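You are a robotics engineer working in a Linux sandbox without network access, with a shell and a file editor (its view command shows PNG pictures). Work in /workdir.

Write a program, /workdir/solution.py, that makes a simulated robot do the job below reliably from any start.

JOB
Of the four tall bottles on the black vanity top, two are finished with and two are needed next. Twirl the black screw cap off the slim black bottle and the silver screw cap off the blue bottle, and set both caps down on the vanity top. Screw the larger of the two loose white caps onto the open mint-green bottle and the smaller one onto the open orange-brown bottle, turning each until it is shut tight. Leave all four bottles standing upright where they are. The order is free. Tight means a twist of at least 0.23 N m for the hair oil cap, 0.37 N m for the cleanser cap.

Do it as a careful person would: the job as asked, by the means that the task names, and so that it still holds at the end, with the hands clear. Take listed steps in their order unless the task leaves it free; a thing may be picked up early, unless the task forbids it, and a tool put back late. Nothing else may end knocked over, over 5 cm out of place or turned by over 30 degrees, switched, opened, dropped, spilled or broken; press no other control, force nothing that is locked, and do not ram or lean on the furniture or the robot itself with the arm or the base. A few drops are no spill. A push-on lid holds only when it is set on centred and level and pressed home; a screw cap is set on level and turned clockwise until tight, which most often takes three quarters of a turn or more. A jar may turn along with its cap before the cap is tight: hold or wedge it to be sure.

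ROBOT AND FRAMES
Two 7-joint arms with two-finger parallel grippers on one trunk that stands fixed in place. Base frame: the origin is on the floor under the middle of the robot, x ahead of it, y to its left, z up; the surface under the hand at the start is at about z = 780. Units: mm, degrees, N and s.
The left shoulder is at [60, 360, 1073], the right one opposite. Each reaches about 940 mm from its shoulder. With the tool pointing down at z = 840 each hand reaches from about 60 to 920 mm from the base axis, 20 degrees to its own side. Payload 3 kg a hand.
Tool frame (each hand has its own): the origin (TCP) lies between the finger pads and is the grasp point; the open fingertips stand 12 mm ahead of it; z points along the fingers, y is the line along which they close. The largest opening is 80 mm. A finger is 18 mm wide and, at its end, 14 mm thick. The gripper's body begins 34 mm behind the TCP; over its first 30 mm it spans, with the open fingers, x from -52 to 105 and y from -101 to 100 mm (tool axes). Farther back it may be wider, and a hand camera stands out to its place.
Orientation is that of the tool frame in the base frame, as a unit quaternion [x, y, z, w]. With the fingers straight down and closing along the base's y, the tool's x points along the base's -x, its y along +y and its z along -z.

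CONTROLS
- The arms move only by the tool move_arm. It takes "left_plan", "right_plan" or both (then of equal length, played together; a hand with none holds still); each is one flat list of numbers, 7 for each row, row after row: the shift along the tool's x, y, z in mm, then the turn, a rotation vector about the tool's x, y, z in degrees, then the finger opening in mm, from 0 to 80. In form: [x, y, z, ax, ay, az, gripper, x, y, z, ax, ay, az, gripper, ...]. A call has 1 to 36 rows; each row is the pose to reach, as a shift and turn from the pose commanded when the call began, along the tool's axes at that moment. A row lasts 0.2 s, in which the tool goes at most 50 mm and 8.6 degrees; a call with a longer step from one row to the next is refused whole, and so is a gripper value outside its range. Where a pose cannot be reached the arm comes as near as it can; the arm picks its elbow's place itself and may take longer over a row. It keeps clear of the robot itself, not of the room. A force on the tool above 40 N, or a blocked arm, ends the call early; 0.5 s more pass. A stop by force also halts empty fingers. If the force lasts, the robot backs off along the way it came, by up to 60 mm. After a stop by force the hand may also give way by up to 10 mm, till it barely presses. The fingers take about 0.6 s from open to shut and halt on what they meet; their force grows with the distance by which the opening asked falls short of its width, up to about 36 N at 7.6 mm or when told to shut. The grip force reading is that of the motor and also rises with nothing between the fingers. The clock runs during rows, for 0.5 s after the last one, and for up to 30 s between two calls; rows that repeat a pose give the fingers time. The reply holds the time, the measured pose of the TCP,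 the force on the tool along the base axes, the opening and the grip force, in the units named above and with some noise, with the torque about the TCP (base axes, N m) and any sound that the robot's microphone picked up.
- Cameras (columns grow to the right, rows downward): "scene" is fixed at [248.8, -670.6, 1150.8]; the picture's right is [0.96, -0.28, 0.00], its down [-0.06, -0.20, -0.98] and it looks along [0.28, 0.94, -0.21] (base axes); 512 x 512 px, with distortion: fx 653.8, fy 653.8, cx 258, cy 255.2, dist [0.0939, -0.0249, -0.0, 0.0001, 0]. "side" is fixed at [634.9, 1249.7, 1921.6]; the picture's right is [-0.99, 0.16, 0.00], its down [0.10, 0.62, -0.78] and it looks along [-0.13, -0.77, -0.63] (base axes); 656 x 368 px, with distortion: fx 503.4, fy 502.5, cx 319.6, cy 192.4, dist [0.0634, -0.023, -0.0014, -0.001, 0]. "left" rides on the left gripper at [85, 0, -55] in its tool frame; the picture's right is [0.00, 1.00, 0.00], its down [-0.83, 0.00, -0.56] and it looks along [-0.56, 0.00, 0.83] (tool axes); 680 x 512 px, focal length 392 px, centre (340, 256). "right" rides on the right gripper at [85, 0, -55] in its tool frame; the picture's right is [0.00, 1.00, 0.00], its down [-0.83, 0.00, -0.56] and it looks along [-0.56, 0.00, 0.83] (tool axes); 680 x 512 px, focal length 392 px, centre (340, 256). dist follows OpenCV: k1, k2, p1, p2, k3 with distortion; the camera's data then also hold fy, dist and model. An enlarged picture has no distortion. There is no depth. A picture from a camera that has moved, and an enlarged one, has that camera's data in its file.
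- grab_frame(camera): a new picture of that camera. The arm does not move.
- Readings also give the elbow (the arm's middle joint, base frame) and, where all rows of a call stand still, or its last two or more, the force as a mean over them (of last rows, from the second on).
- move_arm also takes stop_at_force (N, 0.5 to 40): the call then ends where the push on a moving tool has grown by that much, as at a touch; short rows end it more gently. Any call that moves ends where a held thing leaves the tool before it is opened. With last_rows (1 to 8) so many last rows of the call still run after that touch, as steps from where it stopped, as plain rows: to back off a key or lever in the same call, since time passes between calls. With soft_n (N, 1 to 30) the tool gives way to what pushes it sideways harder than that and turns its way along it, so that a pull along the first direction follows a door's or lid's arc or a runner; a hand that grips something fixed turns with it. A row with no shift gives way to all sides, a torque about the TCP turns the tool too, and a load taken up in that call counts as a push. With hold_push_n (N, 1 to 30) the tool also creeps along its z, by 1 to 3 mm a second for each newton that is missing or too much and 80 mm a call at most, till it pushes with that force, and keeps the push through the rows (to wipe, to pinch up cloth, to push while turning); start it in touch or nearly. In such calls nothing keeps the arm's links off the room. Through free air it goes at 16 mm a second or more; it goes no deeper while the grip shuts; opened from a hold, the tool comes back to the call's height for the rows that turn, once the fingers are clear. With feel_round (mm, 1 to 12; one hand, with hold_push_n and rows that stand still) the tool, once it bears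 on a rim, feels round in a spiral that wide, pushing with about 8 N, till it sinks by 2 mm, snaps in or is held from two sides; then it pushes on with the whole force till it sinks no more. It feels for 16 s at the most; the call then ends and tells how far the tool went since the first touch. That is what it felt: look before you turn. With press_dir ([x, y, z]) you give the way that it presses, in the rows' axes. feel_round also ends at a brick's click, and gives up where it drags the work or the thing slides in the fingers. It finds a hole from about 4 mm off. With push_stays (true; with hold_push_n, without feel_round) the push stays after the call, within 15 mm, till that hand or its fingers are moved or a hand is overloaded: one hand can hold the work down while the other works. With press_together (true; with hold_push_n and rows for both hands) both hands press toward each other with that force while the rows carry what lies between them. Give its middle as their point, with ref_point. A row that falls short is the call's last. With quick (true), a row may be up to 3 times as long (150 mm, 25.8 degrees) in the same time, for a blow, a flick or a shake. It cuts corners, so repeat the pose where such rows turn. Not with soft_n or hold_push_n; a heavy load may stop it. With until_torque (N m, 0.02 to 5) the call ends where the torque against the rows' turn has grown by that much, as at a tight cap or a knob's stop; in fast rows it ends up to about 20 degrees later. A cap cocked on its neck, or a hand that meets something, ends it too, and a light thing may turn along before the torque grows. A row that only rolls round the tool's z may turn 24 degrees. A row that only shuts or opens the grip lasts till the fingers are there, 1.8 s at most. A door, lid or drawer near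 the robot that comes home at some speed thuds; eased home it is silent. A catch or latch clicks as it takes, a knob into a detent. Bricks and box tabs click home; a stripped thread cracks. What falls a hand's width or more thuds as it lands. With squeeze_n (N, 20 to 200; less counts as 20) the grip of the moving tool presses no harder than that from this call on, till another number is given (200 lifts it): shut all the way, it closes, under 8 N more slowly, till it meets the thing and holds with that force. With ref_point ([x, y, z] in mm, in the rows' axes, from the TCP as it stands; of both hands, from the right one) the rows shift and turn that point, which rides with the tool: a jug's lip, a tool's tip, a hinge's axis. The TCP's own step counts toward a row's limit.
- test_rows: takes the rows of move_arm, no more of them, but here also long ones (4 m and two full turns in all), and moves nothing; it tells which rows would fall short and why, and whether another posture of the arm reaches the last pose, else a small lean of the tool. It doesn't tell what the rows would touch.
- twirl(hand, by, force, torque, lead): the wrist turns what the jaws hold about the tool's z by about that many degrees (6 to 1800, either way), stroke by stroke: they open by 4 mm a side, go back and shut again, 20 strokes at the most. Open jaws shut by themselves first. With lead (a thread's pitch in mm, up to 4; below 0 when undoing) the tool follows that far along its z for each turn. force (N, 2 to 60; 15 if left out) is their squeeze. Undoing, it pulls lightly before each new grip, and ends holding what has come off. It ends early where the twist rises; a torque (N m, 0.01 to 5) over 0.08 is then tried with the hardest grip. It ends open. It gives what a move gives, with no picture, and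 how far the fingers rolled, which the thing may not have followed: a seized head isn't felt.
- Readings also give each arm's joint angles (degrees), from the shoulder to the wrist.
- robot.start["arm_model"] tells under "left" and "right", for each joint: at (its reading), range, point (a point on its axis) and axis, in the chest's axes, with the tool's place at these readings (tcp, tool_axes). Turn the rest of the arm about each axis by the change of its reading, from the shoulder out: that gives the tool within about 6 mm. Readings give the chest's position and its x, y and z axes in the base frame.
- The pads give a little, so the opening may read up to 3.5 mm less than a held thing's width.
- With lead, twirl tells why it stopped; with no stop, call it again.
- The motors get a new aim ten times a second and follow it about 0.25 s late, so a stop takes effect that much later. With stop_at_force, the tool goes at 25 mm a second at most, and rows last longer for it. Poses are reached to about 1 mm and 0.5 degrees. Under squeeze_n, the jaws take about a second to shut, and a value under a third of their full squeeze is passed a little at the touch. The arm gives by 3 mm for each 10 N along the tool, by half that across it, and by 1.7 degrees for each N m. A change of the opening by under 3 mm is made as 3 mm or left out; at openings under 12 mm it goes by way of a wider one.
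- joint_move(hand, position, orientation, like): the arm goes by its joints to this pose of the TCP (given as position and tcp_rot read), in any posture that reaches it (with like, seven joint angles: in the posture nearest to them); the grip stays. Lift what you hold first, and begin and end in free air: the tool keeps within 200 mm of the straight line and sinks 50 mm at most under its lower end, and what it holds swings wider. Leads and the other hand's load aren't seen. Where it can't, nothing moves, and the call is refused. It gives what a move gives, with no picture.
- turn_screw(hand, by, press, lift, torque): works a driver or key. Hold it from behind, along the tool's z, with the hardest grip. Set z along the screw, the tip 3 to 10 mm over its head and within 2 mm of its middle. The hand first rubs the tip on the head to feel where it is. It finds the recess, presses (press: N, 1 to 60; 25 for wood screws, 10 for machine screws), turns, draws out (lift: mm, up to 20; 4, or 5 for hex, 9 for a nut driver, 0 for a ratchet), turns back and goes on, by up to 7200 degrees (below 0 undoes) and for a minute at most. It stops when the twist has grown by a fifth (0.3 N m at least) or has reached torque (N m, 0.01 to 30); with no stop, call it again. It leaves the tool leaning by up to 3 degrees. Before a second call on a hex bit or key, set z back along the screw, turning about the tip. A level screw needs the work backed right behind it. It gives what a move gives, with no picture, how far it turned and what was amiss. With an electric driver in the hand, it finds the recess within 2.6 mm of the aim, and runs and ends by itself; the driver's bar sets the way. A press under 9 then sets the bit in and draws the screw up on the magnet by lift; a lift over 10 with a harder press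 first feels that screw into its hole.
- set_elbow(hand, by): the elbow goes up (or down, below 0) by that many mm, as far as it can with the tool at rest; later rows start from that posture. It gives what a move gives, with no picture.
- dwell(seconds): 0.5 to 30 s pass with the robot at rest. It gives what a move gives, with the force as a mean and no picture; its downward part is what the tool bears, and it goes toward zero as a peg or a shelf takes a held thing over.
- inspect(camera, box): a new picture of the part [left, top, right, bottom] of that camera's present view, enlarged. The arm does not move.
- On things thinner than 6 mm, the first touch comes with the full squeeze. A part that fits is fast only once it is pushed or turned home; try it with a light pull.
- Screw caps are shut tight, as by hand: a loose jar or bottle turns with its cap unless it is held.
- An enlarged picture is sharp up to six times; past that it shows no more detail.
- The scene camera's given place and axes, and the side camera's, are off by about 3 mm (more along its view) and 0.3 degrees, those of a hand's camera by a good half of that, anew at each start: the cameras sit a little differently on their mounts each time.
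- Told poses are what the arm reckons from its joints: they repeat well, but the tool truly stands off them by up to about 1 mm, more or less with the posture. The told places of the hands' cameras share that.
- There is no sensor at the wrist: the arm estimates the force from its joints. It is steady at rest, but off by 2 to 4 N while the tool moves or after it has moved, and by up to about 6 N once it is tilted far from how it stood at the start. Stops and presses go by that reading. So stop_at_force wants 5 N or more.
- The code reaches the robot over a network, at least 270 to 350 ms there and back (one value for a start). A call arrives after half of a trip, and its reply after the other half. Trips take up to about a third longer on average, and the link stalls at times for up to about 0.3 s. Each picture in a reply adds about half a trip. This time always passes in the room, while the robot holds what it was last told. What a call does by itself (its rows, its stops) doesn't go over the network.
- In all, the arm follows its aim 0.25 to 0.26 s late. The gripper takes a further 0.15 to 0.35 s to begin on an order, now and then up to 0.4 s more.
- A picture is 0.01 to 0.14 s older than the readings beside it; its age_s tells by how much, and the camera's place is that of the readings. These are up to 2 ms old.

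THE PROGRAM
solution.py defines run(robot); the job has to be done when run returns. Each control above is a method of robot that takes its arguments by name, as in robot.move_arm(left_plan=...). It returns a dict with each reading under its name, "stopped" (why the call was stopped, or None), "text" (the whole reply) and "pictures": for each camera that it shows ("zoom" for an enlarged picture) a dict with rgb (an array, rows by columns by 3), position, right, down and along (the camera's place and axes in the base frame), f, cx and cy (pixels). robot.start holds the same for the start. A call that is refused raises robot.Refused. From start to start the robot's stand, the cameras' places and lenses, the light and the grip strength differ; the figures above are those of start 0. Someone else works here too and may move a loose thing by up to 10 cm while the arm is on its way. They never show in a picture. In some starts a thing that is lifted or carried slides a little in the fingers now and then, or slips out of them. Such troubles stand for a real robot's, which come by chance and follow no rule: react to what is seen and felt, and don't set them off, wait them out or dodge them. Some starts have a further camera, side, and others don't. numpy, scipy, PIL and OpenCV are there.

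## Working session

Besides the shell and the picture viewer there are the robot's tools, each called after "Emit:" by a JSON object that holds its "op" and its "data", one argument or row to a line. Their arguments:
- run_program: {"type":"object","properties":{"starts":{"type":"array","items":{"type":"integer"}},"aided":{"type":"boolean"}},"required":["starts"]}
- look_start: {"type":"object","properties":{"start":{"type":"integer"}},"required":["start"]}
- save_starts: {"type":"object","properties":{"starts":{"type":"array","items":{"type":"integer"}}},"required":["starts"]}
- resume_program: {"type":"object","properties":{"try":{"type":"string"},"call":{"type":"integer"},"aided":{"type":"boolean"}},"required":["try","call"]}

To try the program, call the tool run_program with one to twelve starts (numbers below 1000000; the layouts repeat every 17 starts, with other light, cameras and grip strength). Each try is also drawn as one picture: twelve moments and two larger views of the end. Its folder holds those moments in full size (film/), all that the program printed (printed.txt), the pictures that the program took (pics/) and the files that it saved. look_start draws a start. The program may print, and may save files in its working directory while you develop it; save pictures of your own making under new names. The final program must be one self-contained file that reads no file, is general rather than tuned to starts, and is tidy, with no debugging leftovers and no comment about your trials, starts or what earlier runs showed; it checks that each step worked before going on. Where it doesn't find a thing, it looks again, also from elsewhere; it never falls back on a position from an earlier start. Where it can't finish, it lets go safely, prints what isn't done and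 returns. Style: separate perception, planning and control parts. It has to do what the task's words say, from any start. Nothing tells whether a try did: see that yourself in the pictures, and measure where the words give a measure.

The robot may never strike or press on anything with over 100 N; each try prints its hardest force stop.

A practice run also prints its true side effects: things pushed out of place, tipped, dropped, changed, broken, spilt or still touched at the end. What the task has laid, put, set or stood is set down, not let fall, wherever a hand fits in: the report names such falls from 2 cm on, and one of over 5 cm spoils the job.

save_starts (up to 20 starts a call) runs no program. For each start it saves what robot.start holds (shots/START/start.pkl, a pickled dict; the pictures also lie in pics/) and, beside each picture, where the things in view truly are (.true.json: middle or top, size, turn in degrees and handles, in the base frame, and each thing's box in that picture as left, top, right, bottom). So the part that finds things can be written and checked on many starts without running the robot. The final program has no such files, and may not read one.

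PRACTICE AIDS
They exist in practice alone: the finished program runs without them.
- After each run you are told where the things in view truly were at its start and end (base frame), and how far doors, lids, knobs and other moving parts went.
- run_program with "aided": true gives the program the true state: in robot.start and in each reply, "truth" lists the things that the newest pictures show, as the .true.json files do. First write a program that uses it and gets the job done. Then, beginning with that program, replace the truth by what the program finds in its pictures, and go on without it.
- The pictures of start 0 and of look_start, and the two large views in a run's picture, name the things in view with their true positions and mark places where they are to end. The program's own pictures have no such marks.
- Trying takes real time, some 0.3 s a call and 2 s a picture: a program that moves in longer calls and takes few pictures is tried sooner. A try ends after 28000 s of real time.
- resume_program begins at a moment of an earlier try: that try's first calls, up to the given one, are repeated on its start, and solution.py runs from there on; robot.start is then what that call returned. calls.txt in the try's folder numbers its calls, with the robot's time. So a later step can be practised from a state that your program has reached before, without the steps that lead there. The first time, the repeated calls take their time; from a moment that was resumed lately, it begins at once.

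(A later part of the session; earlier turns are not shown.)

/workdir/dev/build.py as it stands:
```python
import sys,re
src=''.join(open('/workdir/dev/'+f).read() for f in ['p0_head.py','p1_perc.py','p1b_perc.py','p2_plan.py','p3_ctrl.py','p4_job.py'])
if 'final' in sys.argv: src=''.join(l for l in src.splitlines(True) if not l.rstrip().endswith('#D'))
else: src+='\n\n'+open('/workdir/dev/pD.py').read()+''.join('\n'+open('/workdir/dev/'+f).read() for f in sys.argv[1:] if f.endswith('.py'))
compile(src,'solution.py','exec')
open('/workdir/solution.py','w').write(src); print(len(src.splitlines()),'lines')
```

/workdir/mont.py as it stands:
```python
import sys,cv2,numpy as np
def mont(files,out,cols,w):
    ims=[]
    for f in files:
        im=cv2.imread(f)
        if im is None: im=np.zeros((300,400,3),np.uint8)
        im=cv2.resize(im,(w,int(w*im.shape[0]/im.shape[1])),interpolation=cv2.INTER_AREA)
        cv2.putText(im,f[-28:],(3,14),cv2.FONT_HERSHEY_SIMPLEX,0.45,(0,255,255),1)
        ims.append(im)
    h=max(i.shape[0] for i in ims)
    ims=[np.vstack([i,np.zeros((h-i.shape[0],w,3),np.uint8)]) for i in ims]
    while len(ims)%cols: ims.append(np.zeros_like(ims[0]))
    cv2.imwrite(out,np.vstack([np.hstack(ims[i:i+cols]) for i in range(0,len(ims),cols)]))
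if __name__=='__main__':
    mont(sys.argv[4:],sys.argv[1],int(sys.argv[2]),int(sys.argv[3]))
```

```bash
cd /workdir/dev && cat p4_job.py
```

```text
# --------------------------------------------------------------------- job

ROUNDS, TRIES = 3, 2  # a part that fails its tries is taken up again after the others
LOOKOUTS = ((470, 150, 0), (380, 220, 0), (560, 130, -50), (520, 300, 35))  # the left hand's x, y and yaw
CIRCUIT = ((150, 0, 0), (40, 0, 55), (40, 0, -55), (40, 90, 0), (40, 180, 0))  # rise, turn and step aside
APPROACH = ((150, 130), (100, 0), (45, 0), (0, 0))  # the holding hand's stops: short of the bottle, and above
SIGHT_GAP = 45.0  # a bottle's top shows past the fingers and a held cap from this far over it
PITCH = 3.0
FREE_TWIST = 0.15  # under this twist a cap is still running down its thread
WIND_ARC = 27.0  # slipping pads bite harder and softer by turns; over this arc they bite their hardest
SPARE_TWIST = 0.15  # a cap is wound up by this much more than it needs, where the grip allows


class Job:
    """The steps of the job. The right hand caps while the left one holds; to uncap they change roles."""

    def __init__(self, robot):
        readings = dict(robot.start)
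        self.left, self.right = (Arm(robot, side, readings) for side in HANDS)
        self.top, self.holder = self.right, self.left
        self.scene = Scene()
        self.done = set()
        self.redone = []  # a bottle for each time that its cocked cap was taken off again
        self.missing = []  # what the last survey did not find
        self.calibrated = False
        self.held = None  # the top hand's grip on the cap that it carries
        self.lane = None  # the holder's yaw while it is near a bottle

    def set_posture(self, arm, level):
        """Turn a hand's fingers level or down, with the other arm out of the way of the swing."""
        if arm.level != level:
            other = self.left if arm is self.right else self.right
            other.stand_by(other.level)
            arm.stand_by(level)

    # looking

    def overviews(self):
        """Both hands' views of the vanity top, from one pair of lookouts after another."""
        arms = self.left, self.right
        for arm in arms:
            self.set_posture(arm, level=False)
        for x, y, yaw in LOOKOUTS:
            for arm in sorted(arms, key=lambda a: abs(a.place[1])):
                arm.go((x, arm.outward * y, STAND_BY[2]), from_above(arm.outward * yaw))
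            yield [arm.look() for arm in arms]

    def calibrate(self, arm, other):
        """Measure how the arm's camera sits on its mount, by circling the green bottle."""
        foot, views = self.scene.feet[GREEN], []
        other.stand_by(level=False, clear_of=foot)
        for rise, turn, aside in CIRCUIT:
            axes = from_above(-arm.outward * turn)
            arm.go(foot + (self.scene.height(GREEN) + rise) * UP + aside * axes[:, 1], axes)
            views.append(arm.look())
        arm.go(at_height(foot, STAND_BY[2]) - 60 * heading(0), from_above(0))
        shape = body_shape(GREEN) + head_shape(GREEN, self.scene.capped[GREEN])
        foot, mount, score = fit_mount(views, shape, foot, 1.5, 0.06)
        log("calibrate", arm.side, mount, score, error_of(GREEN, foot))  #D
        if score < SEEN:
            raise Setback(f"the {arm.side} camera could not be calibrated")
        arm.mount, self.scene.feet[GREEN] = mount, foot

    def survey(self):
        """Find all things with calibrated cameras, from further places as long as one is missing."""
        scene, found = self.scene, set()
        if not self.calibrated:
            if not any(scene.read_bottle(views, GREEN) for views in self.overviews()):
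                raise Setback(f"the {GREEN.name} is not seen")
            self.calibrate(self.left, self.right)
            self.calibrate(self.right, self.left)
            self.calibrated = True
        scene.forget(bottle.cap for bottle in TO_CLOSE)  # the white caps are told apart anew
        for views in self.overviews():
            self.missing = scene.read(views, found)
            if not self.missing:
                return
        scene.forget(self.missing)

    def foot(self, bottle):
        if bottle not in self.scene.feet or self.scene.row_middle is None:
            raise Setback(f"the {bottle.name} is not seen standing in its row")
        return self.scene.feet[bottle]

    def circle(self, bottle, turns):
        """Views of a bottle's top from these yaws."""
        top, scene, views = self.top, self.scene, []
        hang = bottle.cap.height - GRIP_DEPTH if self.held else 0
        for turn in turns:
            top.go(self.foot(bottle) + (scene.height(bottle) + SIGHT_GAP + hang) * UP,
                   from_above(scene.facing - top.outward * turn))
            views.append(top.look())
        return views

    def sight(self, bottle):
        """The held bottle's foot as the top hand reckons it."""
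        scene, held = self.scene, self.held
        cap, foot = bottle.cap, self.foot(bottle)
        views = self.circle(bottle, (30, 150))
        if held:
            self.check_grip()
            held.read(views)
            for view in views:
                view.hide_upright(view.tcp + view.axes @ held.middle - cap.height / 2 * UP, cap.radius + 1, cap.height)
        shape = top_shape(bottle, scene.capped[bottle])
        near, _ = search(views, shape, grid(foot, 2, 2, 2))
        foot, mount, score = fit_mount(views, shape, near, 0.4, 0.02)
        log("sight", bottle.name, foot - self.holder.place, mount - self.top.mount, score, error_of(bottle, foot))  #D
        if score < GLIMPSED or gap(foot, self.holder.place) > 6:
            raise Setback(f"the top of the {bottle.name} is not seen over the holding hand")
        return foot

    # holding a bottle

    def hold(self, bottle):
        """Come up to a bottle from the front, looking at every stop, and grip it."""
        holder, scene = self.holder, self.scene
        holder.width = 80.0
        shape = bottle_shape(bottle, scene.capped[bottle])
        yaw = plan_hold(scene, bottle)
        for stop, (back, rise) in enumerate(APPROACH):
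            foot = self.foot(bottle)
            place = at_height(foot, holding_height(bottle) + rise) - back * heading(yaw)
            if stop == 0:
                holder.move(self.round_the_front(place), from_front(yaw / 2 + 22 * holder.outward))
            holder.go(place, from_front(yaw), step=35.0 if stop == 0 else 18.0)
            self.lane = yaw
            seen = scene.locate([holder.look()], shape, foot)
            log("hold", bottle.name, stop, error_of(bottle, seen))  #D
            if seen is None or gap(seen, foot) > 8:
                raise Setback(f"the {bottle.name} is no longer where it was")
            if back:
                scene.feet[bottle] = seen
        holder.shut()
        if not holder.grips(bottle.radius):
            raise Setback(f"the {bottle.name} is not in the grip")
        scene.feet[bottle] = at_height(holder.place, TOP_Z)

    def round_the_front(self, place):
        """A place halfway between this one and the holder's stand-by, short of the top hand."""
        halfway = (place + np.array(STAND_BY) * (1, self.holder.outward, 1)) / 2
        return np.array([max(place[0] + 25, 440), halfway[1], halfway[2]])

    def let_go(self):
        """Open the holding hand and take it away."""
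        holder = self.holder
        if self.lane is not None:
            holder.open(80)
            back, rise = APPROACH[0]
            if holder.place[2] < TOP_Z + rise:
                holder.go(holder.place - APPROACH[1][0] * heading(self.lane), step=18.0)
                holder.go(holder.place - (back - APPROACH[1][0]) * heading(self.lane) + rise * UP)
            holder.move(self.round_the_front(holder.place), from_front(self.lane / 2 + 22 * holder.outward))
            self.lane = None
        holder.stand_by(holder.level)

    # carrying a cap

    def check_grip(self):
        cap = self.held.cap
        if not self.top.grips(cap.radius):
            self.held = None
            raise Setback(f"the {cap.name} is no longer in the grip")

    def reach_for(self, cap):
        """Come down round a loose cap, looking at every stop; tells whether it stayed in its place."""
        top, scene = self.top, self.scene
        place, yaw, lean = plan_pick(scene, cap, top.outward)
        top.rise()
        self.holder.stand_by(self.holder.level, clear_of=place)
        for stop, height in enumerate((TRAVEL_Z + 15, TOP_Z + 140, place[2] + 35)):
            before = scene.middles[cap]
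            top.go(at_height(before, height), from_above(yaw, lean))
            if not scene.read_cap([top.look()], cap):
                raise Setback(f"the {cap.name} is no longer where it was")
            if gap(before, scene.middles[cap]) > 6:
                return False
            if stop:
                scene.middles[cap] = before  # the steepest view measures best
        if top.feel(at_height(scene.middles[cap], place[2]), force=8):
            raise Setback(f"the fingers met something on the way to the {cap.name}")
        return True

    def pick(self, bottle):
        """Take a loose cap and lift it."""
        top, scene, cap = self.top, self.scene, bottle.cap
        if cap not in scene.middles:
            raise Setback(f"the {cap.name} is not seen")
        top.width = pick_opening(cap)
        if not any(self.reach_for(cap) for _ in range(3)):
            raise Setback(f"the {cap.name} does not stay in one place")
        top.shut()
        if not top.grips(cap.radius):
            top.open(pick_opening(cap))
            raise Setback(f"the {cap.name} is not in the grip")
        middle = (scene.middles.pop(cap) - top.place) @ top.axes * (1, 0, 1)
        upright = UP @ top.axes
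        self.held = Grip(bottle, middle, np.degrees(np.arctan2(upright[0], -upright[2])))
        top.rise()
        self.check_grip()

    def set_down(self):
        """Stand the carried cap on the vanity top, and see that it stands there."""
        top, scene, held = self.top, self.scene, self.held
        cap = held.cap
        to_hold = [other for other in scene.feet if other not in self.done and other != held.bottle]
        top.rise()
        place, axes = plan_set_down(scene, held, top.outward, to_hold)
        self.holder.stand_by(self.holder.level, clear_of=place)
        top.go(at_height(place, top.place[2]), axes, step=25.0)
        top.go(place + 25 * UP, step=25.0)
        self.check_grip()
        if not top.feel(place + 6 * UP):
            top.feel(at_height(place, TOP_Z + lowest_point(axes, 80) - 2), step=1.2)
        log("set_down", cap.name, top.place, place, truth_of(cap))  #D
        self.check_grip()
        if top.place[2] > place[2] + 12:
            scene.bumps.append(top.place)
            raise Setback(f"the {cap.name} met something above the vanity top")
        scene.middles[cap] = at_height(top.place + top.axes @ held.middle, TOP_Z + cap.height / 2)
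        top.open(pick_opening(cap))
        self.held = None
        top.rise()
        if not scene.read_cap([top.look()], cap):
            raise Setback(f"the {cap.name} is not seen where it was set down")

    # turning a cap

    def wound_back(self, lean=0.0):
        """The top hand's axes that leave its wrist the longest stroke."""
        return from_above(self.scene.facing - self.top.outward * 150, lean)

    def straddle(self, bottle, foot):
        """Bring the open fingers round the cap on a bottle."""
        top = self.top
        top.width = turning_opening(bottle.cap) + 6
        place = foot + (turning_height(bottle) - TOP_Z) * UP
        for rise in (28, 18):
            top.go(place + rise * UP, self.wound_back())
        if top.feel(place, force=8):
            raise Setback(f"the fingers met something on the way to the {bottle.cap.name}")

    def seat(self, bottle, foot):
        """Lower the carried cap, level, onto the neck until it rests on the thread."""
        top, cap, held = self.top, bottle.cap, self.held
        rim = held.middle - cap.height / 2 * tilted(held.tilt)
        if abs(held.tilt) > 12 or abs(rim[0]) > 6:
            raise Setback(f"the {cap.name} has slid in the fingers")
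        axes = self.wound_back(held.tilt)
        on_mouth = foot + bottle.height * UP - axes @ rim
        travel = bottle.height - bottle.cap_rim
        for rise in (20, 9):
            top.go(on_mouth + rise * UP, axes, step=15.0)
        top.feel(on_mouth - travel * UP)
        touch = max(top.place[2], on_mouth[2])  # a cap that has slid down in the fingers touches early
        log("seat", cap.name, held.tilt, rim, on_mouth[2] - top.place[2], top.reading("ft_force"))  #D
        if touch - top.place[2] < travel / 4 and top.grips(cap.radius):
            top.play([np.zeros(6)] * 5, hold_push_n=8, feel_round=4)
            log("felt", top.place - on_mouth)  #D
        self.check_grip()
        if touch - top.place[2] < travel / 4:
            raise Setback(f"the {cap.name} did not go onto the neck")
        self.held = None
        self.scene.capped[bottle] = True
        place = at_height(foot, turning_height(bottle) + PITCH)
        if gap(top.place, foot) > 1.5 or abs(top.place[2] - place[2]) > 2.5 or abs(held.tilt) > 2:
            top.open(turning_opening(cap))
            for rise in (4, 0):
                top.go(place + rise * UP, self.wound_back(), step=5.0)

    def twist_after(self, roll):
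        """Roll the top hand, then read the twist between the two hands: the mean of what each of them feels."""
        self.top.roll(roll)
        log("twist", self.top.reading("wrist_torque")[2], self.holder.reading("wrist_torque")[2])  #D
        return float(self.top.reading("wrist_torque")[2] - self.holder.reading("wrist_torque")[2]) / 2

    def wind_up(self, bottle):
        """Turn the cap on in small steps, till it bears ample twist or the pads slip; returns the most it bore."""
        top = self.top
        top.open(turning_opening(bottle.cap))
        top.go(top.place, self.wound_back())
        zero = self.twist_after(3.0)
        top.shut()
        if not top.grips(bottle.cap.radius):
            raise Setback(f"the {bottle.cap.name} is not in the grip")
        readings, wound = [zero], 0.0
        while len(readings) < 40 and wound < WIND_ARC and max(readings) - zero < bottle.twist + SPARE_TWIST:
            free = max(readings) - zero < FREE_TWIST
            readings.append(self.twist_after(3.0 if free else 1.5))
            wound += 0.0 if free else 1.5
        top.open(turning_opening(bottle.cap))
        zero = (zero + self.twist_after(0.0)) / 2
        log("wind_up", bottle.name, np.array(readings) - zero)  #D
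        return max(readings) - zero

    def tighten(self, bottle, just_set_on):
        """Twirl the cap home, then wind it up until it is measured to be tight."""
        borne = 0.0 if just_set_on else self.wind_up(bottle)
        for _ in range(4):
            if borne > bottle.twist + SPARE_TWIST / 2:
                break
            if borne < FREE_TWIST:
                self.top.twirl(450, force=15, lead=PITCH, torque=bottle.twist + SPARE_TWIST)
            borne = max(borne, self.wind_up(bottle))
        if borne < bottle.twist:
            raise Setback(f"the {bottle.cap.name} bore a twist of only {borne:.2f} N m")
        print(f"The {bottle.cap.name} bore a twist of {borne:.2f} N m.")

    def leave_cap(self):
        """Lift the opened fingers off a cap that is on its bottle; a pad that clings to it is rolled off."""
        top = self.top
        place = top.place
        for _ in range(4):
            if not top.feel(place + 20 * UP):
                return
            log("CLINGS")  #D
            top.move(place)
            top.play([(0, 0, 0, 0, 0, 3.0 * row) for row in range(1, 6)])
        raise Setback("a cap clings to the fingers")

    def check_seated(self, bottle, foot):
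        """See that the tight cap is level and home; one that is cocked is taken off again."""
        stands = cap_on_neck(self.circle(bottle, (150, 30)), bottle, foot)
        if stands is None:
            raise Setback(f"the {bottle.cap.name} is not seen on its bottle")
        rise, lean = stands
        if rise > 2.5 or lean > 6:
            if self.redone.count(bottle) < 2:
                self.redone.append(bottle)
                self.straddle(bottle, foot + rise * UP)
                self.unscrew(bottle)
            raise Setback(f"the {bottle.cap.name} did not sit level and home")

    def unscrew(self, bottle):
        """Twirl the straddled cap off and lift it."""
        top, cap = self.top, bottle.cap
        top.twirl(-1080, force=40, lead=-PITCH, torque=1.0)
        if not top.grips(cap.radius):
            raise Setback(f"the {cap.name} did not come off")
        held = Grip(bottle, np.array([0, 0, cap.height / 2 - GRIP_DEPTH]), 0.0)
        if top.feel(top.place + 25 * UP, force=10) and top.grips(cap.radius):
            raise Setback(f"the {cap.name} still holds on its thread")
        self.held = held
        self.scene.capped[bottle] = False
        top.rise()
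        self.check_grip()

    # the four parts of the job

    def take_roles(self, top, holder, bottle):
        self.top, self.holder = top, holder
        self.set_posture(top, level=False)
        self.set_posture(holder, level=True)
        holder.stand_by(level=True, clear_of=self.foot(bottle))

    def close_bottle(self, bottle):
        self.take_roles(self.right, self.left, bottle)
        top, scene = self.top, self.scene
        foot = self.foot(bottle)
        if not scene.capped[bottle]:
            self.pick(bottle)
            if abs(self.held.lean) > 5:
                self.set_down()
                self.pick(bottle)
        top.go(at_height(foot, TRAVEL_Z), from_above(scene.facing), step=25.0)
        if self.held:
            self.check_grip()
        self.hold(bottle)
        foot = self.sight(bottle)
        carried = self.held is not None
        (self.seat if carried else self.straddle)(bottle, foot)
        self.tighten(bottle, just_set_on=carried)
        self.leave_cap()
        self.check_seated(bottle, foot)
        top.rise()
        top.go(top.place, from_above(scene.facing))
        self.let_go()

    def open_bottle(self, bottle):
        self.take_roles(self.left, self.right, bottle)
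        top, scene = self.top, self.scene
        if scene.capped[bottle]:
            top.width = pick_opening(bottle.cap)
            top.go(at_height(self.foot(bottle), TRAVEL_Z + 40), from_above(scene.facing))
            self.hold(bottle)
            self.straddle(bottle, self.sight(bottle))
            self.unscrew(bottle)
            top.go(top.place, from_above(scene.facing))
            self.let_go()
        else:
            self.pick(bottle)
        self.set_down()

    def clear_hands(self):
        """Leave whatever the hands are at, setting a carried cap down."""
        top = self.top
        if self.held and not top.grips(self.held.cap.radius):
            self.held = None
        if not self.held and top.width == 0:
            top.open(top.opening + 10)
        if not self.held and top.place[2] < TRAVEL_Z - 40:
            self.leave_cap()
        if not top.level:
            top.rise()
        if self.lane is not None:
            top.go(top.place, from_above(self.scene.facing))
        if self.holder.level:
            self.let_go()
        if self.held:
            self.set_down()

    def recover(self):
        """Clear the hands and find all things anew."""
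        for _ in range(3):
            try:
                self.clear_hands()
                self.survey()
                return
            except Setback as setback:
                print(f"While getting ready: {setback}.")

    def attempt(self, bottle):
        """Try one part of the job; after a setback, get ready for another try."""
        try:
            (self.close_bottle if bottle in TO_CLOSE else self.open_bottle)(bottle)
            self.done.add(bottle)
        except Setback as setback:
            print(f"Looking again: {setback}.")
            log("SETBACK", setback)  #D
            self.recover()

    def retire(self):
        """Take both hands away; a cap that found no place is first lowered till it rests on something."""
        top = self.top
        try:
            top.rise()
            self.let_go()
            if self.held:
                top.go(at_height(self.scene.front_spot(0), TRAVEL_Z), from_above(self.scene.facing))
                top.feel(at_height(top.place, TOP_Z + FINGER_REACH))
                top.open(pick_opening(self.held.cap))
                top.rise()
            top.stand_by(top.level)
        except Setback as setback:
            print(f"While taking the hands away: {setback}.")

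    def do(self):
        """Do the four parts and see that they hold; returns what is left undone."""
        self.recover()
        for _ in range(ROUNDS):
            for bottle in TO_CLOSE + TO_OPEN:
                for _ in range(TRIES):
                    if self.calibrated and not self.held and bottle not in self.done:
                        self.attempt(bottle)
            self.recover()
            self.done = {bottle for bottle in self.done if self.scene.capped[bottle] == (bottle in TO_CLOSE)}
            if len(self.done) == len(BOTTLES):
                break
        self.retire()
        undone = [f"the {bottle.name} is not shut tight" for bottle in TO_CLOSE if bottle not in self.done]
        undone += [f"the {bottle.cap.name} is not off and set down" for bottle in TO_OPEN if bottle not in self.done]
        return undone + [f"the {thing.name} is not seen standing on the vanity top" for thing in self.missing]


def run(robot):
    undone = Job(robot).do()
    print(f"Not done: {'; '.join(undone)}." if undone else "Done: two bottles uncapped, two shut tight.")
```

```bash
cd /workdir/dev && python3 build.py && ls /workdir/runs | tail -8
```

```text
1326 lines
031_start542513
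031_start87067
032_start542513
033_start87067
034_start542513
035_start542513
036_start542513
037_start542513
```

Emit:
{"op": "run_program", "data": {
  "starts": [431402,542513,87067,7],
  "aided": true
}}

```text
start 431402: the program ran to its end; ended at 528 s after 229 calls; force stops 0; side effects: none; picture: runs/038_start431402/film.png
truly, at the start (base frame, mm): styling gel bottle middle [639.0, 124.0, 861.0], turned -92.0 degrees; toner bottle middle [635.0, -6.0, 851.0], turned -92.0 degrees; cleanser bottle middle [632.0, -136.0, 863.0], turned -92.0 degrees; hair oil bottle middle [629.0, -266.0, 856.0], turned -92.0 degrees; styling gel cap middle [639.0, 124.0, 932.0], turned -92.0 degrees; toner cap middle [635.0, -6.0, 914.0], turned -92.0 degrees; trinket box lid middle [899.0, 309.0, 1029.0], turned to -0.0 degrees (shut 0.0, open 95.0); serum cap middle [863.0, 289.0, 906.0], turned -92.0 degrees; rose hair clip middle [833.0, -608.0, 1163.0], turned -135.0 degrees; brow pencil cap middle [891.0, 352.0, 1063.0], turned -92.0 degrees; buffing brush middle [863.0, 322.0, 1224.0], turned -92.0 degrees; trinket box middle [899.0, 309.0, 996.0], turned -92.0 degrees; lily hair clip middle [802.0, -645.0, 1095.0], turned -135.0 degrees; dahlia hair clip middle [745.0, -696.0, 1074.0], turned -135.0 degrees; mini claw clip middle [785.0, -667.0, 1177.0], turned -135.0 degrees; liner brush middle [864.0, 359.0, 1223.0], turned -92.0 degrees
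truly, at the end (base frame, mm): styling gel bottle middle [639.0, 125.0, 861.0], turned -92.0 degrees; toner bottle middle [635.0, -6.0, 851.0], turned -92.0 degrees; cleanser bottle middle [632.0, -135.0, 863.0], turned -93.0 degrees; hair oil bottle middle [628.0, -266.0, 856.0], turned -91.0 degrees; hair oil cap middle [628.0, -266.0, 924.0], turned 154.0 degrees; cleanser cap middle [632.0, -135.0, 937.0], turned 157.0 degrees; buffing brush middle [863.0, 322.0, 1224.0], turned -92.0 degrees; liner brush middle [864.0, 359.0, 1223.0], turned -92.0 degrees; brow pencil cap middle [891.0, 352.0, 1063.0], turned -92.0 degrees; brush holder middle [899.0, 323.0, 1183.0], turned -92.0 degrees; black perfume bottle middle [862.0, 489.0, 1177.0], turned -92.0 degrees; styling gel cap middle [549.0, 127.0, 797.0], turned -121.0 degrees; eyeshadow brush middle [888.0, 361.0, 1238.0], turned -92.0 degrees; eye pencil cap middle [876.0, 469.0, 1073.0], turned -92.0 degrees; powder brush middle [886.0, 290.0, 1232.0], turned -91.0 degrees; trinket box lid middle [899.0, 309.0, 1029.0], turned to -0.0 degrees (shut 0.0, open 95.0)
truly, parts that move: trinket box lid turns from 0 (shut) to 95 (open) degrees: -0 at the start, -0 to -0 on the way, -0 at the end; claw clip jaw turns from 0 (shut) to 38 (open) degrees: -0 at the start, -0 to -0 on the way, -0 at the end; mirror power key slides from 0 (shut) to 2 (open) mm: -0 at the start, -0 to -0 on the way, -0 at the end; mirror dimmer key slides from 0 (shut) to 2 (open) mm: -0 at the start, -0 to -0 on the way, -0 at the end; mirror colour key slides from 0 (shut) to 2 (open) mm: -0 at the start, -0 to -0 on the way, -0 at the end; wide vanity drawer slides from 0 (shut) to 281 (open) mm: 24 at the start, 24 to 24 on the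 way, 24 at the end; contour palette lid turns from 0 (shut) to 130 (open) degrees: -0 at the start, -0 to -0 on the way, -0 at the end; end vanity drawer slides from 0 (shut) to 281 (open) mm: 0 at the start, 0 to 0 on the way, 0 at the end
The large white cap bore a twist of 0.51 N m.
The small white cap bore a twist of 0.41 N m.
Done: two bottles uncapped, two shut tight.

start 542513: the program ran to its end; ended at 541 s after 258 calls; force stops 0; side effects: none; picture: runs/038_start542513/film.png
truly, at the start (base frame, mm): styling gel bottle middle [552.0, 285.0, 861.0], turned -85.0 degrees; toner bottle middle [564.0, 155.0, 851.0], turned -85.0 degrees; cleanser bottle middle [576.0, 26.0, 863.0], turned -85.0 degrees; hair oil bottle middle [588.0, -103.0, 856.0], turned -85.0 degrees; styling gel cap middle [552.0, 285.0, 932.0], turned -85.0 degrees; powder brush middle [778.0, 478.0, 1232.0], turned -85.0 degrees; buffing brush middle [751.0, 507.0, 1224.0], turned -85.0 degrees; toner cap middle [564.0, 155.0, 914.0], turned -85.0 degrees; brush holder middle [787.0, 513.0, 1183.0], turned -85.0 degrees; liner brush middle [748.0, 545.0, 1223.0], turned -85.0 degrees; blush brush middle [801.0, 501.0, 1228.0], turned -85.0 degrees; eyeshadow brush middle [772.0, 550.0, 1238.0], turned -85.0 degrees; trinket box lid middle [789.0, 500.0, 1029.0], turned to -0.0 degrees (shut 0.0, open 95.0); brow pencil cap middle [776.0, 541.0, 1063.0], turned -85.0 degrees; contour brush middle [824.0, 511.0, 1236.0], turned -85.0 degrees; brow brush middle [796.0, 550.0, 1224.0], turned -85.0 degrees
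truly, at the end (base frame, mm): styling gel bottle middle [552.0, 286.0, 861.0], turned -85.0 degrees; toner bottle middle [562.0, 157.0, 851.0], turned -85.0 degrees; cleanser bottle middle [578.0, 27.0, 863.0], turned -88.0 degrees; hair oil bottle middle [588.0, -103.0, 856.0], turned -85.0 degrees; hair oil cap middle [588.0, -103.0, 924.0], turned 164.0 degrees; dahlia hair clip middle [754.0, -517.0, 1074.0], turned -128.0 degrees; buffing brush middle [751.0, 507.0, 1224.0], turned -85.0 degrees; lily hair clip middle [735.0, -548.0, 1193.0], turned -128.0 degrees; lily hair clip middle [805.0, -460.0, 1095.0], turned -128.0 degrees; mini claw clip middle [791.0, -484.0, 1177.0], turned -128.0 degrees; rose hair clip middle [831.0, -419.0, 1163.0], turned -128.0 degrees; claw clip jaw middle [714.0, -580.0, 1139.0], turned to -0.0 degrees (shut 0.0, open 38.0); powder brush middle [778.0, 478.0, 1232.0], turned -85.0 degrees; claw clip middle [704.0, -584.0, 1120.0], turned -128.0 degrees; liner brush middle [748.0, 545.0, 1223.0], turned -85.0 degrees; claw clip middle [747.0, -526.0, 1241.0], turned -128.0 degrees
truly, parts that move: trinket box lid turns from 0 (shut) to 95 (open) degrees: -0 at the start, -0 to -0 on the way, -0 at the end; claw clip jaw turns from 0 (shut) to 38 (open) degrees: -0 at the start, -0 to -0 on the way, -0 at the end; claw clip jaw turns from 0 (shut) to 38 (open) degrees: -0 at the start, -0 to -0 on the way, -0 at the end; claw clip jaw turns from 0 (shut) to 38 (open) degrees: -0 at the start, -0 to -0 on the way, -0 at the end; mirror power key slides from 0 (shut) to 2 (open) mm: -0 at the start, -0 to -0 on the way, -0 at the end; mirror dimmer key slides from 0 (shut) to 2 (open) mm: -0 at the start, -0 to -0 on the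 way, -0 at the end; mirror colour key slides from 0 (shut) to 2 (open) mm: -0 at the start, -0 to -0 on the way, -0 at the end; end vanity drawer slides from 0 (shut) to 281 (open) mm: 0 at the start, 0 to 0 on the way, 0 at the end
The large white cap bore a twist of 0.54 N m.
The small white cap bore a twist of 0.35 N m.
Done: two bottles uncapped, two shut tight.

start 87067: the program ran to its end; ended at 555 s after 232 calls; force stops 0; side effects: none; picture: runs/038_start87067/film.png
truly, at the start (base frame, mm): styling gel bottle middle [639.0, 124.0, 861.0], turned -92.0 degrees; toner bottle middle [635.0, -6.0, 851.0], turned -92.0 degrees; cleanser bottle middle [632.0, -136.0, 863.0], turned -92.0 degrees; hair oil bottle middle [629.0, -266.0, 856.0], turned -92.0 degrees; styling gel cap middle [639.0, 124.0, 932.0], turned -92.0 degrees; toner cap middle [635.0, -6.0, 914.0], turned -92.0 degrees; hair oil cap middle [539.0, -264.0, 793.0], turned -92.0 degrees; cleanser cap middle [542.0, -134.0, 799.0], turned -92.0 degrees; buffing brush middle [863.0, 322.0, 1224.0], turned -92.0 degrees; powder brush middle [886.0, 290.0, 1232.0], turned -91.0 degrees; liner brush middle [864.0, 359.0, 1223.0], turned -92.0 degrees; brush holder middle [899.0, 323.0, 1183.0], turned -92.0 degrees; glass plate middle [671.0, -77.0, 782.0], turned -90.0 degrees; trinket box lid middle [899.0, 309.0, 1029.0], turned to -0.0 degrees (shut 0.0, open 95.0); brow pencil cap middle [891.0, 352.0, 1063.0], turned -92.0 degrees; blush brush middle [911.0, 310.0, 1228.0], turned -92.0 degrees
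truly, at the end (base frame, mm): styling gel bottle middle [639.0, 124.0, 861.0], turned -91.0 degrees; toner bottle middle [635.0, -5.0, 851.0], turned -92.0 degrees; cleanser bottle middle [632.0, -137.0, 863.0], turned -92.0 degrees; hair oil bottle middle [629.0, -266.0, 856.0], turned -92.0 degrees; hair oil cap middle [629.0, -266.0, 924.0], turned 152.0 degrees; cleanser cap middle [632.0, -137.0, 937.0], turned 159.0 degrees; buffing brush middle [863.0, 322.0, 1224.0], turned -92.0 degrees; liner brush middle [864.0, 359.0, 1223.0], turned -92.0 degrees; brow pencil cap middle [891.0, 352.0, 1063.0], turned -92.0 degrees; brush holder middle [899.0, 323.0, 1183.0], turned -92.0 degrees; black perfume bottle middle [862.0, 489.0, 1177.0], turned -92.0 degrees; styling gel cap middle [551.0, 125.0, 797.0], turned -121.0 degrees; eyeshadow brush middle [888.0, 361.0, 1238.0], turned -92.0 degrees; eye pencil cap middle [876.0, 469.0, 1073.0], turned -92.0 degrees; powder brush middle [886.0, 290.0, 1232.0], turned -91.0 degrees; trinket box lid middle [899.0, 309.0, 1029.0], turned to -0.0 degrees (shut 0.0, open 95.0)
truly, parts that move: trinket box lid turns from 0 (shut) to 95 (open) degrees: -0 at the start, -0 to -0 on the way, -0 at the end; claw clip jaw turns from 0 (shut) to 38 (open) degrees: -0 at the start, -0 to -0 on the way, -0 at the end; mirror power key slides from 0 (shut) to 2 (open) mm: -0 at the start, -0 to -0 on the way, -0 at the end; mirror dimmer key slides from 0 (shut) to 2 (open) mm: -0 at the start, -0 to -0 on the way, -0 at the end; mirror colour key slides from 0 (shut) to 2 (open) mm: -0 at the start, -0 to -0 on the way, -0 at the end; wide vanity drawer slides from 0 (shut) to 281 (open) mm: 24 at the start, 24 to 24 on the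 way, 24 at the end; contour palette lid turns from 0 (shut) to 130 (open) degrees: -0 at the start, -0 to -0 on the way, -0 at the end; end vanity drawer slides from 0 (shut) to 281 (open) mm: 0 at the start, 0 to 0 on the way, 0 at the end
The large white cap bore a twist of 0.51 N m.
The small white cap bore a twist of 0.47 N m.
Done: two bottles uncapped, two shut tight.

start 7: the program ran to its end; ended at 529 s after 222 calls; force stops 0; side effects: none; picture: runs/038_start7/film.png
truly, at the start (base frame, mm): styling gel bottle middle [624.0, 184.0, 861.0], turned -86.0 degrees; toner bottle middle [633.0, 55.0, 851.0], turned -86.0 degrees; cleanser bottle middle [641.0, -75.0, 863.0], turned -86.0 degrees; hair oil bottle middle [650.0, -205.0, 856.0], turned -86.0 degrees; styling gel cap middle [624.0, 184.0, 932.0], turned -86.0 degrees; hair oil cap middle [560.0, -212.0, 793.0], turned -86.0 degrees; toner cap middle [633.0, 55.0, 914.0], turned -86.0 degrees; cleanser cap middle [552.0, -82.0, 799.0], turned -86.0 degrees; dahlia hair clip middle [508.0, -513.0, 796.0], turned -129.0 degrees; potted succulent middle [857.0, -376.0, 880.0], turned -86.0 degrees; end vanity drawer middle [629.0, -231.0, 682.0], slid to 0.0 (shut 0.0, open 281.0); buffing brush middle [829.0, 402.0, 1224.0], turned -86.0 degrees; liner brush middle [827.0, 439.0, 1223.0], turned -86.0 degrees; glass plate middle [674.0, -13.0, 782.0], turned -84.0 degrees; setting spray cap middle [527.0, -688.0, 909.0], turned -129.0 degrees; hair brush middle [565.0, -626.0, 799.0], turned -129.0 degrees
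truly, at the end (base frame, mm): styling gel bottle middle [624.0, 184.0, 861.0], turned -86.0 degrees; toner bottle middle [634.0, 54.0, 851.0], turned -86.0 degrees; cleanser bottle middle [641.0, -76.0, 863.0], turned -86.0 degrees; hair oil bottle middle [650.0, -204.0, 856.0], turned -86.0 degrees; hair oil cap middle [650.0, -204.0, 924.0], turned 155.0 degrees; cleanser cap middle [641.0, -76.0, 937.0], turned 163.0 degrees; buffing brush middle [829.0, 402.0, 1224.0], turned -86.0 degrees; liner brush middle [827.0, 439.0, 1223.0], turned -86.0 degrees; brush holder middle [865.0, 407.0, 1183.0], turned -86.0 degrees; styling gel cap middle [536.0, 178.0, 797.0], turned -116.0 degrees; dahlia hair clip middle [508.0, -513.0, 796.0], turned -129.0 degrees; black perfume bottle middle [813.0, 568.0, 1177.0], turned -86.0 degrees; serum cap middle [833.0, 369.0, 906.0], turned -86.0 degrees; eye pencil cap middle [828.0, 550.0, 1073.0], turned -86.0 degrees; black perfume cap middle [813.0, 568.0, 1221.0], turned -86.0 degrees; pencil tub middle [860.0, 489.0, 1007.0], turned -86.0 degrees
truly, parts that move: end vanity drawer slides from 0 (shut) to 281 (open) mm: 0 at the start, 0 to 0 on the way, 0 at the end; claw clip jaw turns from 0 (shut) to 38 (open) degrees: -0 at the start, -0 to -0 on the way, -0 at the end; mirror dimmer key slides from 0 (shut) to 2 (open) mm: -0 at the start, -0 to -0 on the way, -0 at the end; mirror power key slides from 0 (shut) to 2 (open) mm: -0 at the start, -0 to -0 on the way, -0 at the end; mirror colour key slides from 0 (shut) to 2 (open) mm: -0 at the start, -0 to -0 on the way, -0 at the end; wide vanity drawer slides from 0 (shut) to 281 (open) mm: 24 at the start, 24 to 24 on the way, 24 at the end; contour palette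 lid turns from 0 (shut) to 130 (open) degrees: -0 at the start, -0 to -0 on the way, -0 at the end; blush palette lid turns from 0 (shut) to 130 (open) degrees: -0 at the start, -0 to -0 on the way, -0 at the end
The large white cap bore a twist of 0.55 N m.
The small white cap bore a twist of 0.45 N m.
Done: two bottles uncapped, two shut tight.
```

```bash
cd /workdir && for s in 431402 542513 87067 7; do echo == $s; grep -E "^(bottle|cap|calibrate|sight|seat|wind_up|on_neck|set_down|SETBACK|CLINGS|felt|is_capped)" runs/038_start$s/log.txt | cut -c1-230 | grep -E "^(calibrate|wind_up|on_neck|set_down|SETBACK|CLINGS|felt|seat)"; done; head -5 runs/038_start7/log.txt | cut -c1-200
```

```text
== 431402
== 542513
== 87067
== 7
# 1 ['overviews', '<genexpr>'] move_arm left {}  [ 470.7  149.6 1129.8] o 80.1 0.0 F [-1.  3.  1.] Tz -0.02 q [128.   4.  69.  24.] t 1.3
# 2 ['overviews', '<genexpr>'] move_arm right {}  [ 469.3 -150.  1129.8] o 80.1 0.0 F [-0. -1. -1.] Tz -0.01 q [128.   5.  69.  23.] t 3.2
# 3 ['overviews', '<genexpr>'] look left
# 4 ['overviews', '<genexpr>'] look right
   locate 27951 [639.31 -75.73 785.  ] 0.88
```

```bash
cd /workdir && ls; ls dev | head -80; python3 mont.py v/endl.png 2 680 $(for d in runs/038_*; do ls $d/pics/*left.png | tail -1; done)
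```

```text
dev
kin.py
mont.py
pics
runs
shots
solution.py
start0
tab.py
v
bak1
base.py
build.py
data.py
e1.py
e10.py
e11.py
e2.py
e3.py
e4.py
e5.py
e6.py
e7.py
e8.py
e9.py
ed.py
final_v1.py
k1.py
k2.py
p0_head.py
p1_old.py
p1_perc.py
p1b_perc.py
p2_plan.py
p3_ctrl.py
p4_job.py
pD.py
probe.py
prof.py
sum.sh
t1.py
t10.py
t11.py
t12.py
t13.py
t14.py
t15.py
t2.py
t3.py
t4.py
t5.py
t6.py
t7.py
t8.py
t9.py
tl.py
x1.py
x2.py
x3.py
x4.py
x5.py
x6.py
```

```bash
cd /workdir && cat dev/sum.sh; for s in 431402 542513 87067 7; do echo == $s; grep -E "^ +(calibrate|wind_up|on_neck|set_down|SETBACK|CLINGS|felt|seat)" runs/038_start$s/log.txt | cut -c1-260; done
```

```text
#!/bin/bash
# brief of a run's logs
for d in /workdir/runs/$1_start*; do echo "== $(basename $d)"; grep "^   \($2\)" $d/log.txt | sed 's/ bottle//; s/white //; s/array//g; s/  */ /g' | cut -c1-${3:-170}; done
== 431402
   calibrate left [ 2.9   1.    2.49 -0.05  0.16 -0.02] 0.74 [0.39 0.27]
   calibrate right [ 0.16 -2.4  -3.03 -0.    0.04  0.09] 0.71 [-0.14  0.41]
   seat large white cap 0.23 [ 0.61 -0.   25.9 ] 15.2 [-0.4 -1.3  0.5]
   wind_up green bottle [-0.01  0.47  0.33  0.31  0.28  0.22  0.21  0.29  0.41  0.51]
   on_neck green bottle [-0.07  0.35  0.28  1.26  0.42] 0.69 ([632.0, -134.0, 937.0], 0)
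   seat small white cap 0.0 [ 0.52 -0.   13.9 ] 8.5 [ 0.5 -3.4  1.9]
   wind_up orange bottle [0.   0.41]
   on_neck orange bottle [ 0.1   0.17 -0.06  1.55  0.02] 0.7 ([629.0, -266.0, 924.0], 0)
   set_down black cap [549.8 127.  807.8] [549.21 126.67 808.  ] ([639.0, 124.0, 933.0], 0)
   set_down silver cap [546.6  -3.6 814.6] [546.06  -3.52 813.  ] ([635.0, -6.0, 914.0], 0)
== 542513
   calibrate left [1.34 2.33 0.08 0.05 0.13 0.  ] 0.76 [ 0.24 -0.03]
   calibrate right [ 0.63  0.53 -3.02 -0.09  0.15  0.06] 0.73 [-0.04  0.63]
   seat large white cap 0.01 [ 0.25  0.   25.6 ] 15.0 [0.6 0.1 1.4]
   wind_up green bottle [0.02 0.25 0.28 0.22 0.19 0.11 0.15 0.13 0.24 0.29 0.33 0.35 0.49 0.54 0.46 0.35 0.37 0.37 0.29 0.25]
   on_neck green bottle [-1.53 -1.05  0.84 -0.58 -0.45] 0.65 ([574.0, 25.0, 937.0], 2)
   seat small white cap 0.13 [ 0.41 -0.   14.7 ] 8.1 [-0.7  2.3  0.4]
   wind_up orange bottle [0.   0.19 0.12 0.12 0.09 0.08 0.04 0.12 0.2  0.26 0.32 0.33 0.35 0.27 0.25 0.23 0.22 0.23 0.15 0.15]
   on_neck orange bottle [ 0.3  -0.06  0.11  1.6   0.86] 0.7 ([588.0, -104.0, 924.0], 0)
   set_down black cap [465.2 278.5 807.7] [465.   278.04 808.  ] ([552.0, 285.0, 932.0], 0)
   set_down silver cap [477.1 148.3 812.4] [476.56 148.3  813.  ] ([564.0, 156.0, 914.0], 0)
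== 87067
   calibrate left [ 1.94  0.19 -2.63 -0.03  0.07  0.07] 0.7 [0.34 0.19]
   calibrate right [ 1.73 -1.87 -2.74 -0.1   0.11  0.14] 0.7 [ 0.55 -0.82]
   seat large white cap 0.12 [ 1.5 -0.  26. ] 15.1 [ 1.  -0.5  1. ]
   wind_up green bottle [-0.02  0.45  0.43  0.4   0.34  0.26  0.26  0.34  0.43  0.51]
   on_neck green bottle [-0.04  0.49  0.35  1.16  0.54] 0.71 ([633.0, -137.0, 937.0], 0)
   seat small white cap 0.12 [ 0.81  0.   13.4 ] 8.2 [ 0.4 -0.6  1.7]
   wind_up orange bottle [0.02 0.47]
   on_neck orange bottle [0.2  0.41 0.02 1.58 1.  ] 0.7 ([629.0, -266.0, 924.0], 0)
   set_down black cap [551.3 125.5 808.6] [551.78 126.06 808.  ] ([639.0, 124.0, 933.0], 0)
   set_down silver cap [548.1  -4.8 813.4] [548.31  -3.92 813.  ] ([635.0, -6.0, 914.0], 0)
== 7
   calibrate left [-0.37  1.49  3.03  0.06  0.11 -0.13] 0.76 [ 0.18 -0.18]
   calibrate right [ 0.99 -1.24 -2.91 -0.07  0.08 -0.01] 0.72 [-0.08  0.06]
   seat large white cap 0.33 [-0.61  0.   26.4 ] 15.2 [-0.3  0.7  4.7]
   wind_up green bottle [0.02 0.55]
   on_neck green bottle [0.07 0.3  0.19 1.14 0.51] 0.64 ([642.0, -76.0, 937.0], 0)
   seat small white cap -0.01 [ 0.05  0.   14.21] 8.21 [-1.1  0.2  1.1]
   wind_up orange bottle [0.03 0.45]
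   on_neck orange bottle [-0.01 -0.06  0.23  1.42  1.13] 0.7 ([650.0, -204.0, 924.0], 0)
   set_down black cap [536.3 178.2 808.9] [536.25 178.08 808.  ] ([624.0, 183.0, 933.0], 0)
   set_down silver cap [544.7  48.6 817.2] [544.72  48.52 813.  ] ([633.0, 54.0, 914.0], 0)
```

View /workdir/v/endl.png

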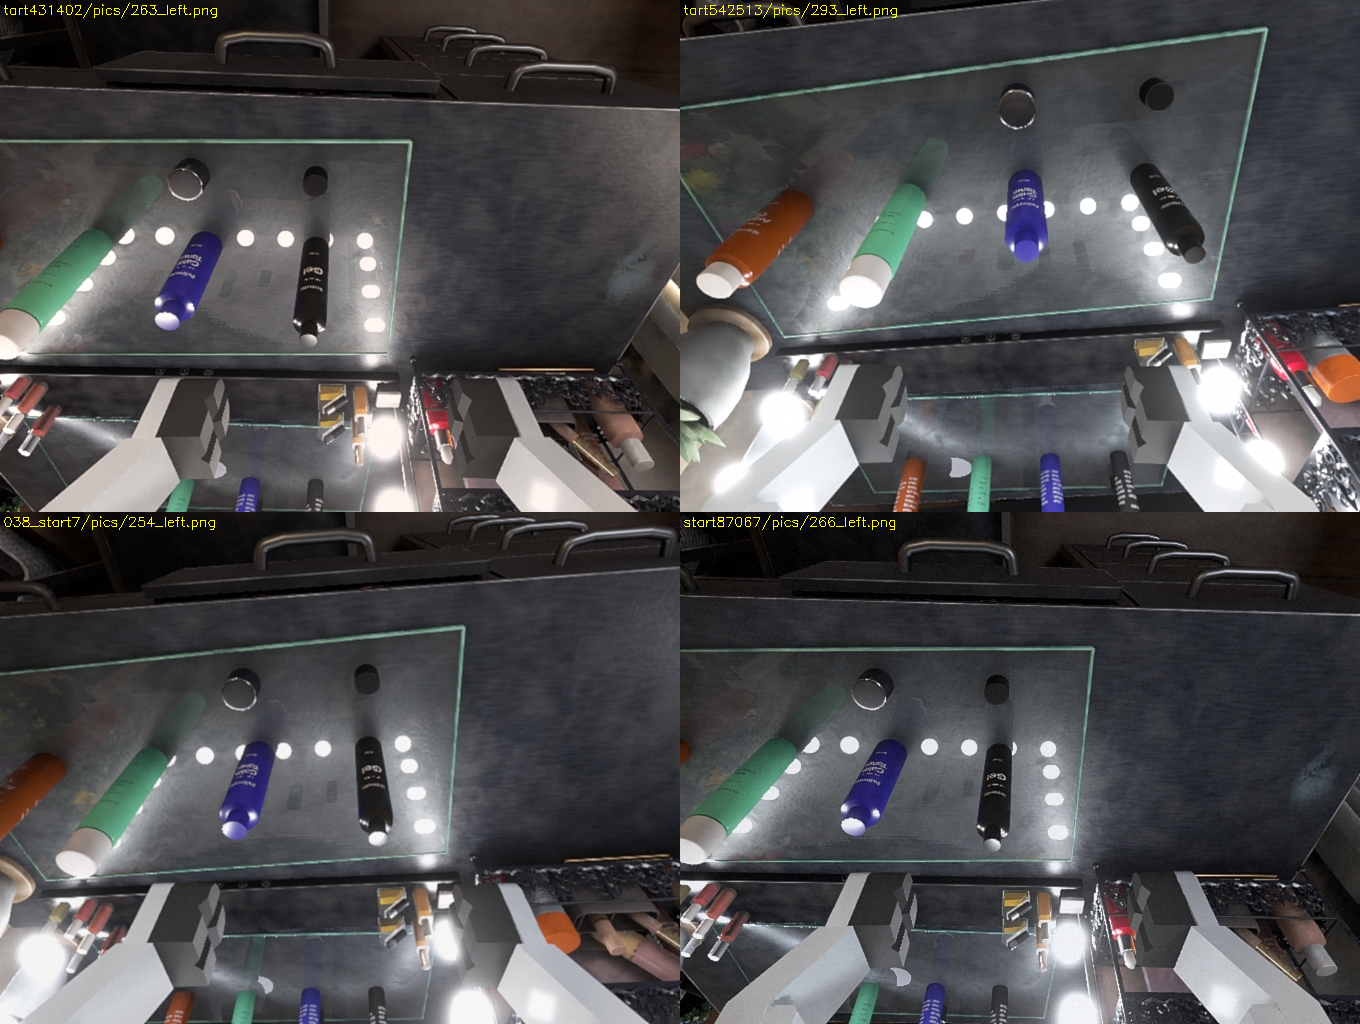

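```bash
cd /workdir/dev && cat pD.py; echo ----; cat x6.py; grep -B3 -A6 "set_down silver" ../runs/038_start7/log.txt | cut -c1-250
```

```text
# practice-only logging
import json, time
np.set_printoptions(precision=2, suppress=True, linewidth=250)
_NM = {BLACK: 'styling gel', BLUE: 'toner', GREEN: 'cleanser', ORANGE: 'hair oil'}
_NAME = {**{b: n + ' bottle' for b, n in _NM.items()}, **{b.cap: n + ' cap' for b, n in _NM.items()}}
_W = {}; _F = {'log': open('log.txt', 'w'), 'lab': open('labels.jsonl', 'w'), 'n': 0, 'carry': set()}
def log(*a):
    print('  ', *[round(float(x), 2) if isinstance(x, (float, np.floating)) else x for x in a], file=_F['log'], flush=True)
def truth_of(t):
    w = _W.get(_NAME[t]); return w and (w['centre'], w['tilt'])
def error_of(t, p):
    w = _W.get(_NAME[t]); return None if w is None or p is None else (p - w['centre'])[:2]
def truth_in_hand(view, cap):
    w = _W.get(_NAME[cap]); return w and ((np.array(w['centre']) - view.tcp) @ view.axes, w['tilt'])
def log_call(arm, control, arguments, reply):
    import sys
    _F['n'] += 1
    names = []; f = sys._getframe(1)
    while f and len(names) < 8: names.append(f.f_code.co_name); f = f.f_back
    where = [n for n in names if n not in ('call', 'play', 'move', 'go', 'look', '<listcomp>')][:2]
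    truth = [t for t in reply.get('truth', []) if t['name'] in _NAME.values()]
    if control == 'grab_frame':
        for t in truth:
            o = _W.get(t['name'])
            if o and np.linalg.norm(np.subtract(o['centre'], t['centre'])) > 3 and ('bottle' in t['name'] or max(o['centre'][2], t['centre'][2]) < 805):
                print('MOVED', _F['n'], t['name'], o['centre'], t['centre'], t['tilt']); log('MOVED', t['name'], o['centre'], t['centre'], t['tilt'])
            _W[t['name']] = t
        _F['lab'].write(json.dumps({'cam': arm.side, 'tag': where[0], 'n': _F['n'], 'truth': list(_W.values()), 'mount': arm.mount.tolist(),
            'pose': {h: [arm.readings[h + '_position'], arm.readings[h + '_tcp_rot'], arm.readings[h + '_opening']] for h in HANDS}}) + '\n'); _F['lab'].flush()
        print('#', _F['n'], where, 'look', arm.side, file=_F['log']); return
    print('#', _F['n'], where, control, arm.side, {k: v for k, v in arguments.items() if 'plan' not in k and k != 'hand'}, reply.get('stopped') or '', arm.place.round(1), 'o', arm.opening, arm.reading('grasp_force'),
          'F', arm.reading('ft_force').round(0), 'Tz', arm.reading('wrist_torque')[2], 'q', arm.reading('joint angles')[3:].round(), 't', reply.get('clock'), file=_F['log'], flush=True)
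    if control == 'twirl' or 'feel_round' in arguments:
        log(' | '.join(l for l in reply['text'].split('\n') if not l.startswith(('left_', 'right_', 'chest', 'clock', 'left j', 'right j'))))
----
def run(robot):
    job = Job(robot); job.recover(); s = job.scene
    k = int(abs(robot.start['left_position'][0]) * 10) % 2
    moves = [((BLACK, -60, 40), (GREEN, 70, 20)), ((BLUE, 40, -25), (ORANGE, -35, -50))][k]; print('case', moves[0][1:], moves[1][1:])
    stale = dict(s.feet)
    for b, dx, dy in moves:
        a, o = (job.left, job.right) if b in TO_OPEN else (job.right, job.left)
        a.stand_by(False); o.stand_by(False, clear_of=s.feet[b]); ax = from_above(s.facing); a.width = 60
        p = s.feet[b] + (s.height(b) - 4) * UP; d = dx * heading(s.facing) + dy * heading(s.facing + 90)
        a.go(at_height(p, 1030), ax); a.go(p, step=15); a.shut(); p = a.place; a.move(p + 8 * UP); a.move(p + 8 * UP + d, step=6); a.feel(p + d); a.open(60); a.rise()
    a.stand_by(False)
    s.feet = stale
    real = job.recover
    def skip(): job.recover = real
    job.recover = skip
    seat, count = job.seat, {}
    def bad(bottle, foot):
        if bottle not in count:
            count[bottle] = 1
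            if (bottle == GREEN) == (k == 0): job.held.tilt += 9; job.held.middle[0] += bottle.cap.height / 2 * np.sin(np.radians(9)); print('TILT', bottle.name)
            else: job.held.middle[0] += 3.5; print('SHIFT', bottle.name)
        seat(bottle, foot)
    job.seat = bad
    print(job.do())
# 206 ['set_down', 'open_bottle'] move_arm left {}  [544.2  48.  838.4] o 33.9 40.7 F [-1.  2.  0.] Tz -0.01 q [121.  17.  34.  25.] t 497.9
# 207 ['feel', 'set_down'] move_arm left {'stop_at_force': 6.0}  [544.4  48.7 819.9] o 33.9 41.4 F [0. 0. 0.] Tz 0.03 q [121.  19.  32.  24.] t 500.1
# 208 ['feel', 'set_down'] move_arm left {'stop_at_force': 6.0} stopped in row 5 (left hand): the force on the tool changed by as much as was asked; the commanded pose now lies on the row's line, as far along as the tool got [544.7  48.6 817.2] o 33.
   set_down silver cap [544.7  48.6 817.2] [544.72  48.52 813.  ] ([633.0, 54.0, 914.0], 0)
# 209 ['open', 'set_down'] move_arm left {}  [544.7  48.6 817.1] o 58.7 0.0 F [-0.  2.  1.] Tz -0.03 q [121.  19.  32.  24.] t 503.4
# 210 ['rise', 'set_down'] move_arm left {}  [544.1  49.  846.7] o 58.7 0.1 F [-0.  2. -1.] Tz -0.07 q [121.  16.  35.  25.] t 505.1
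# 211 ['rise', 'set_down'] move_arm left {}  [ 544.5   49.3 1006.3] o 58.7 0.1 F [-0.  2.  0.] Tz 0.11 q [118.   5.  54.  33.] t 507.4
# 212 ['set_down', 'open_bottle'] look left
   locate 9 [543.56  48.84 800.  ] 0.82
   cap silver cap [-1.44 -0.16]
```

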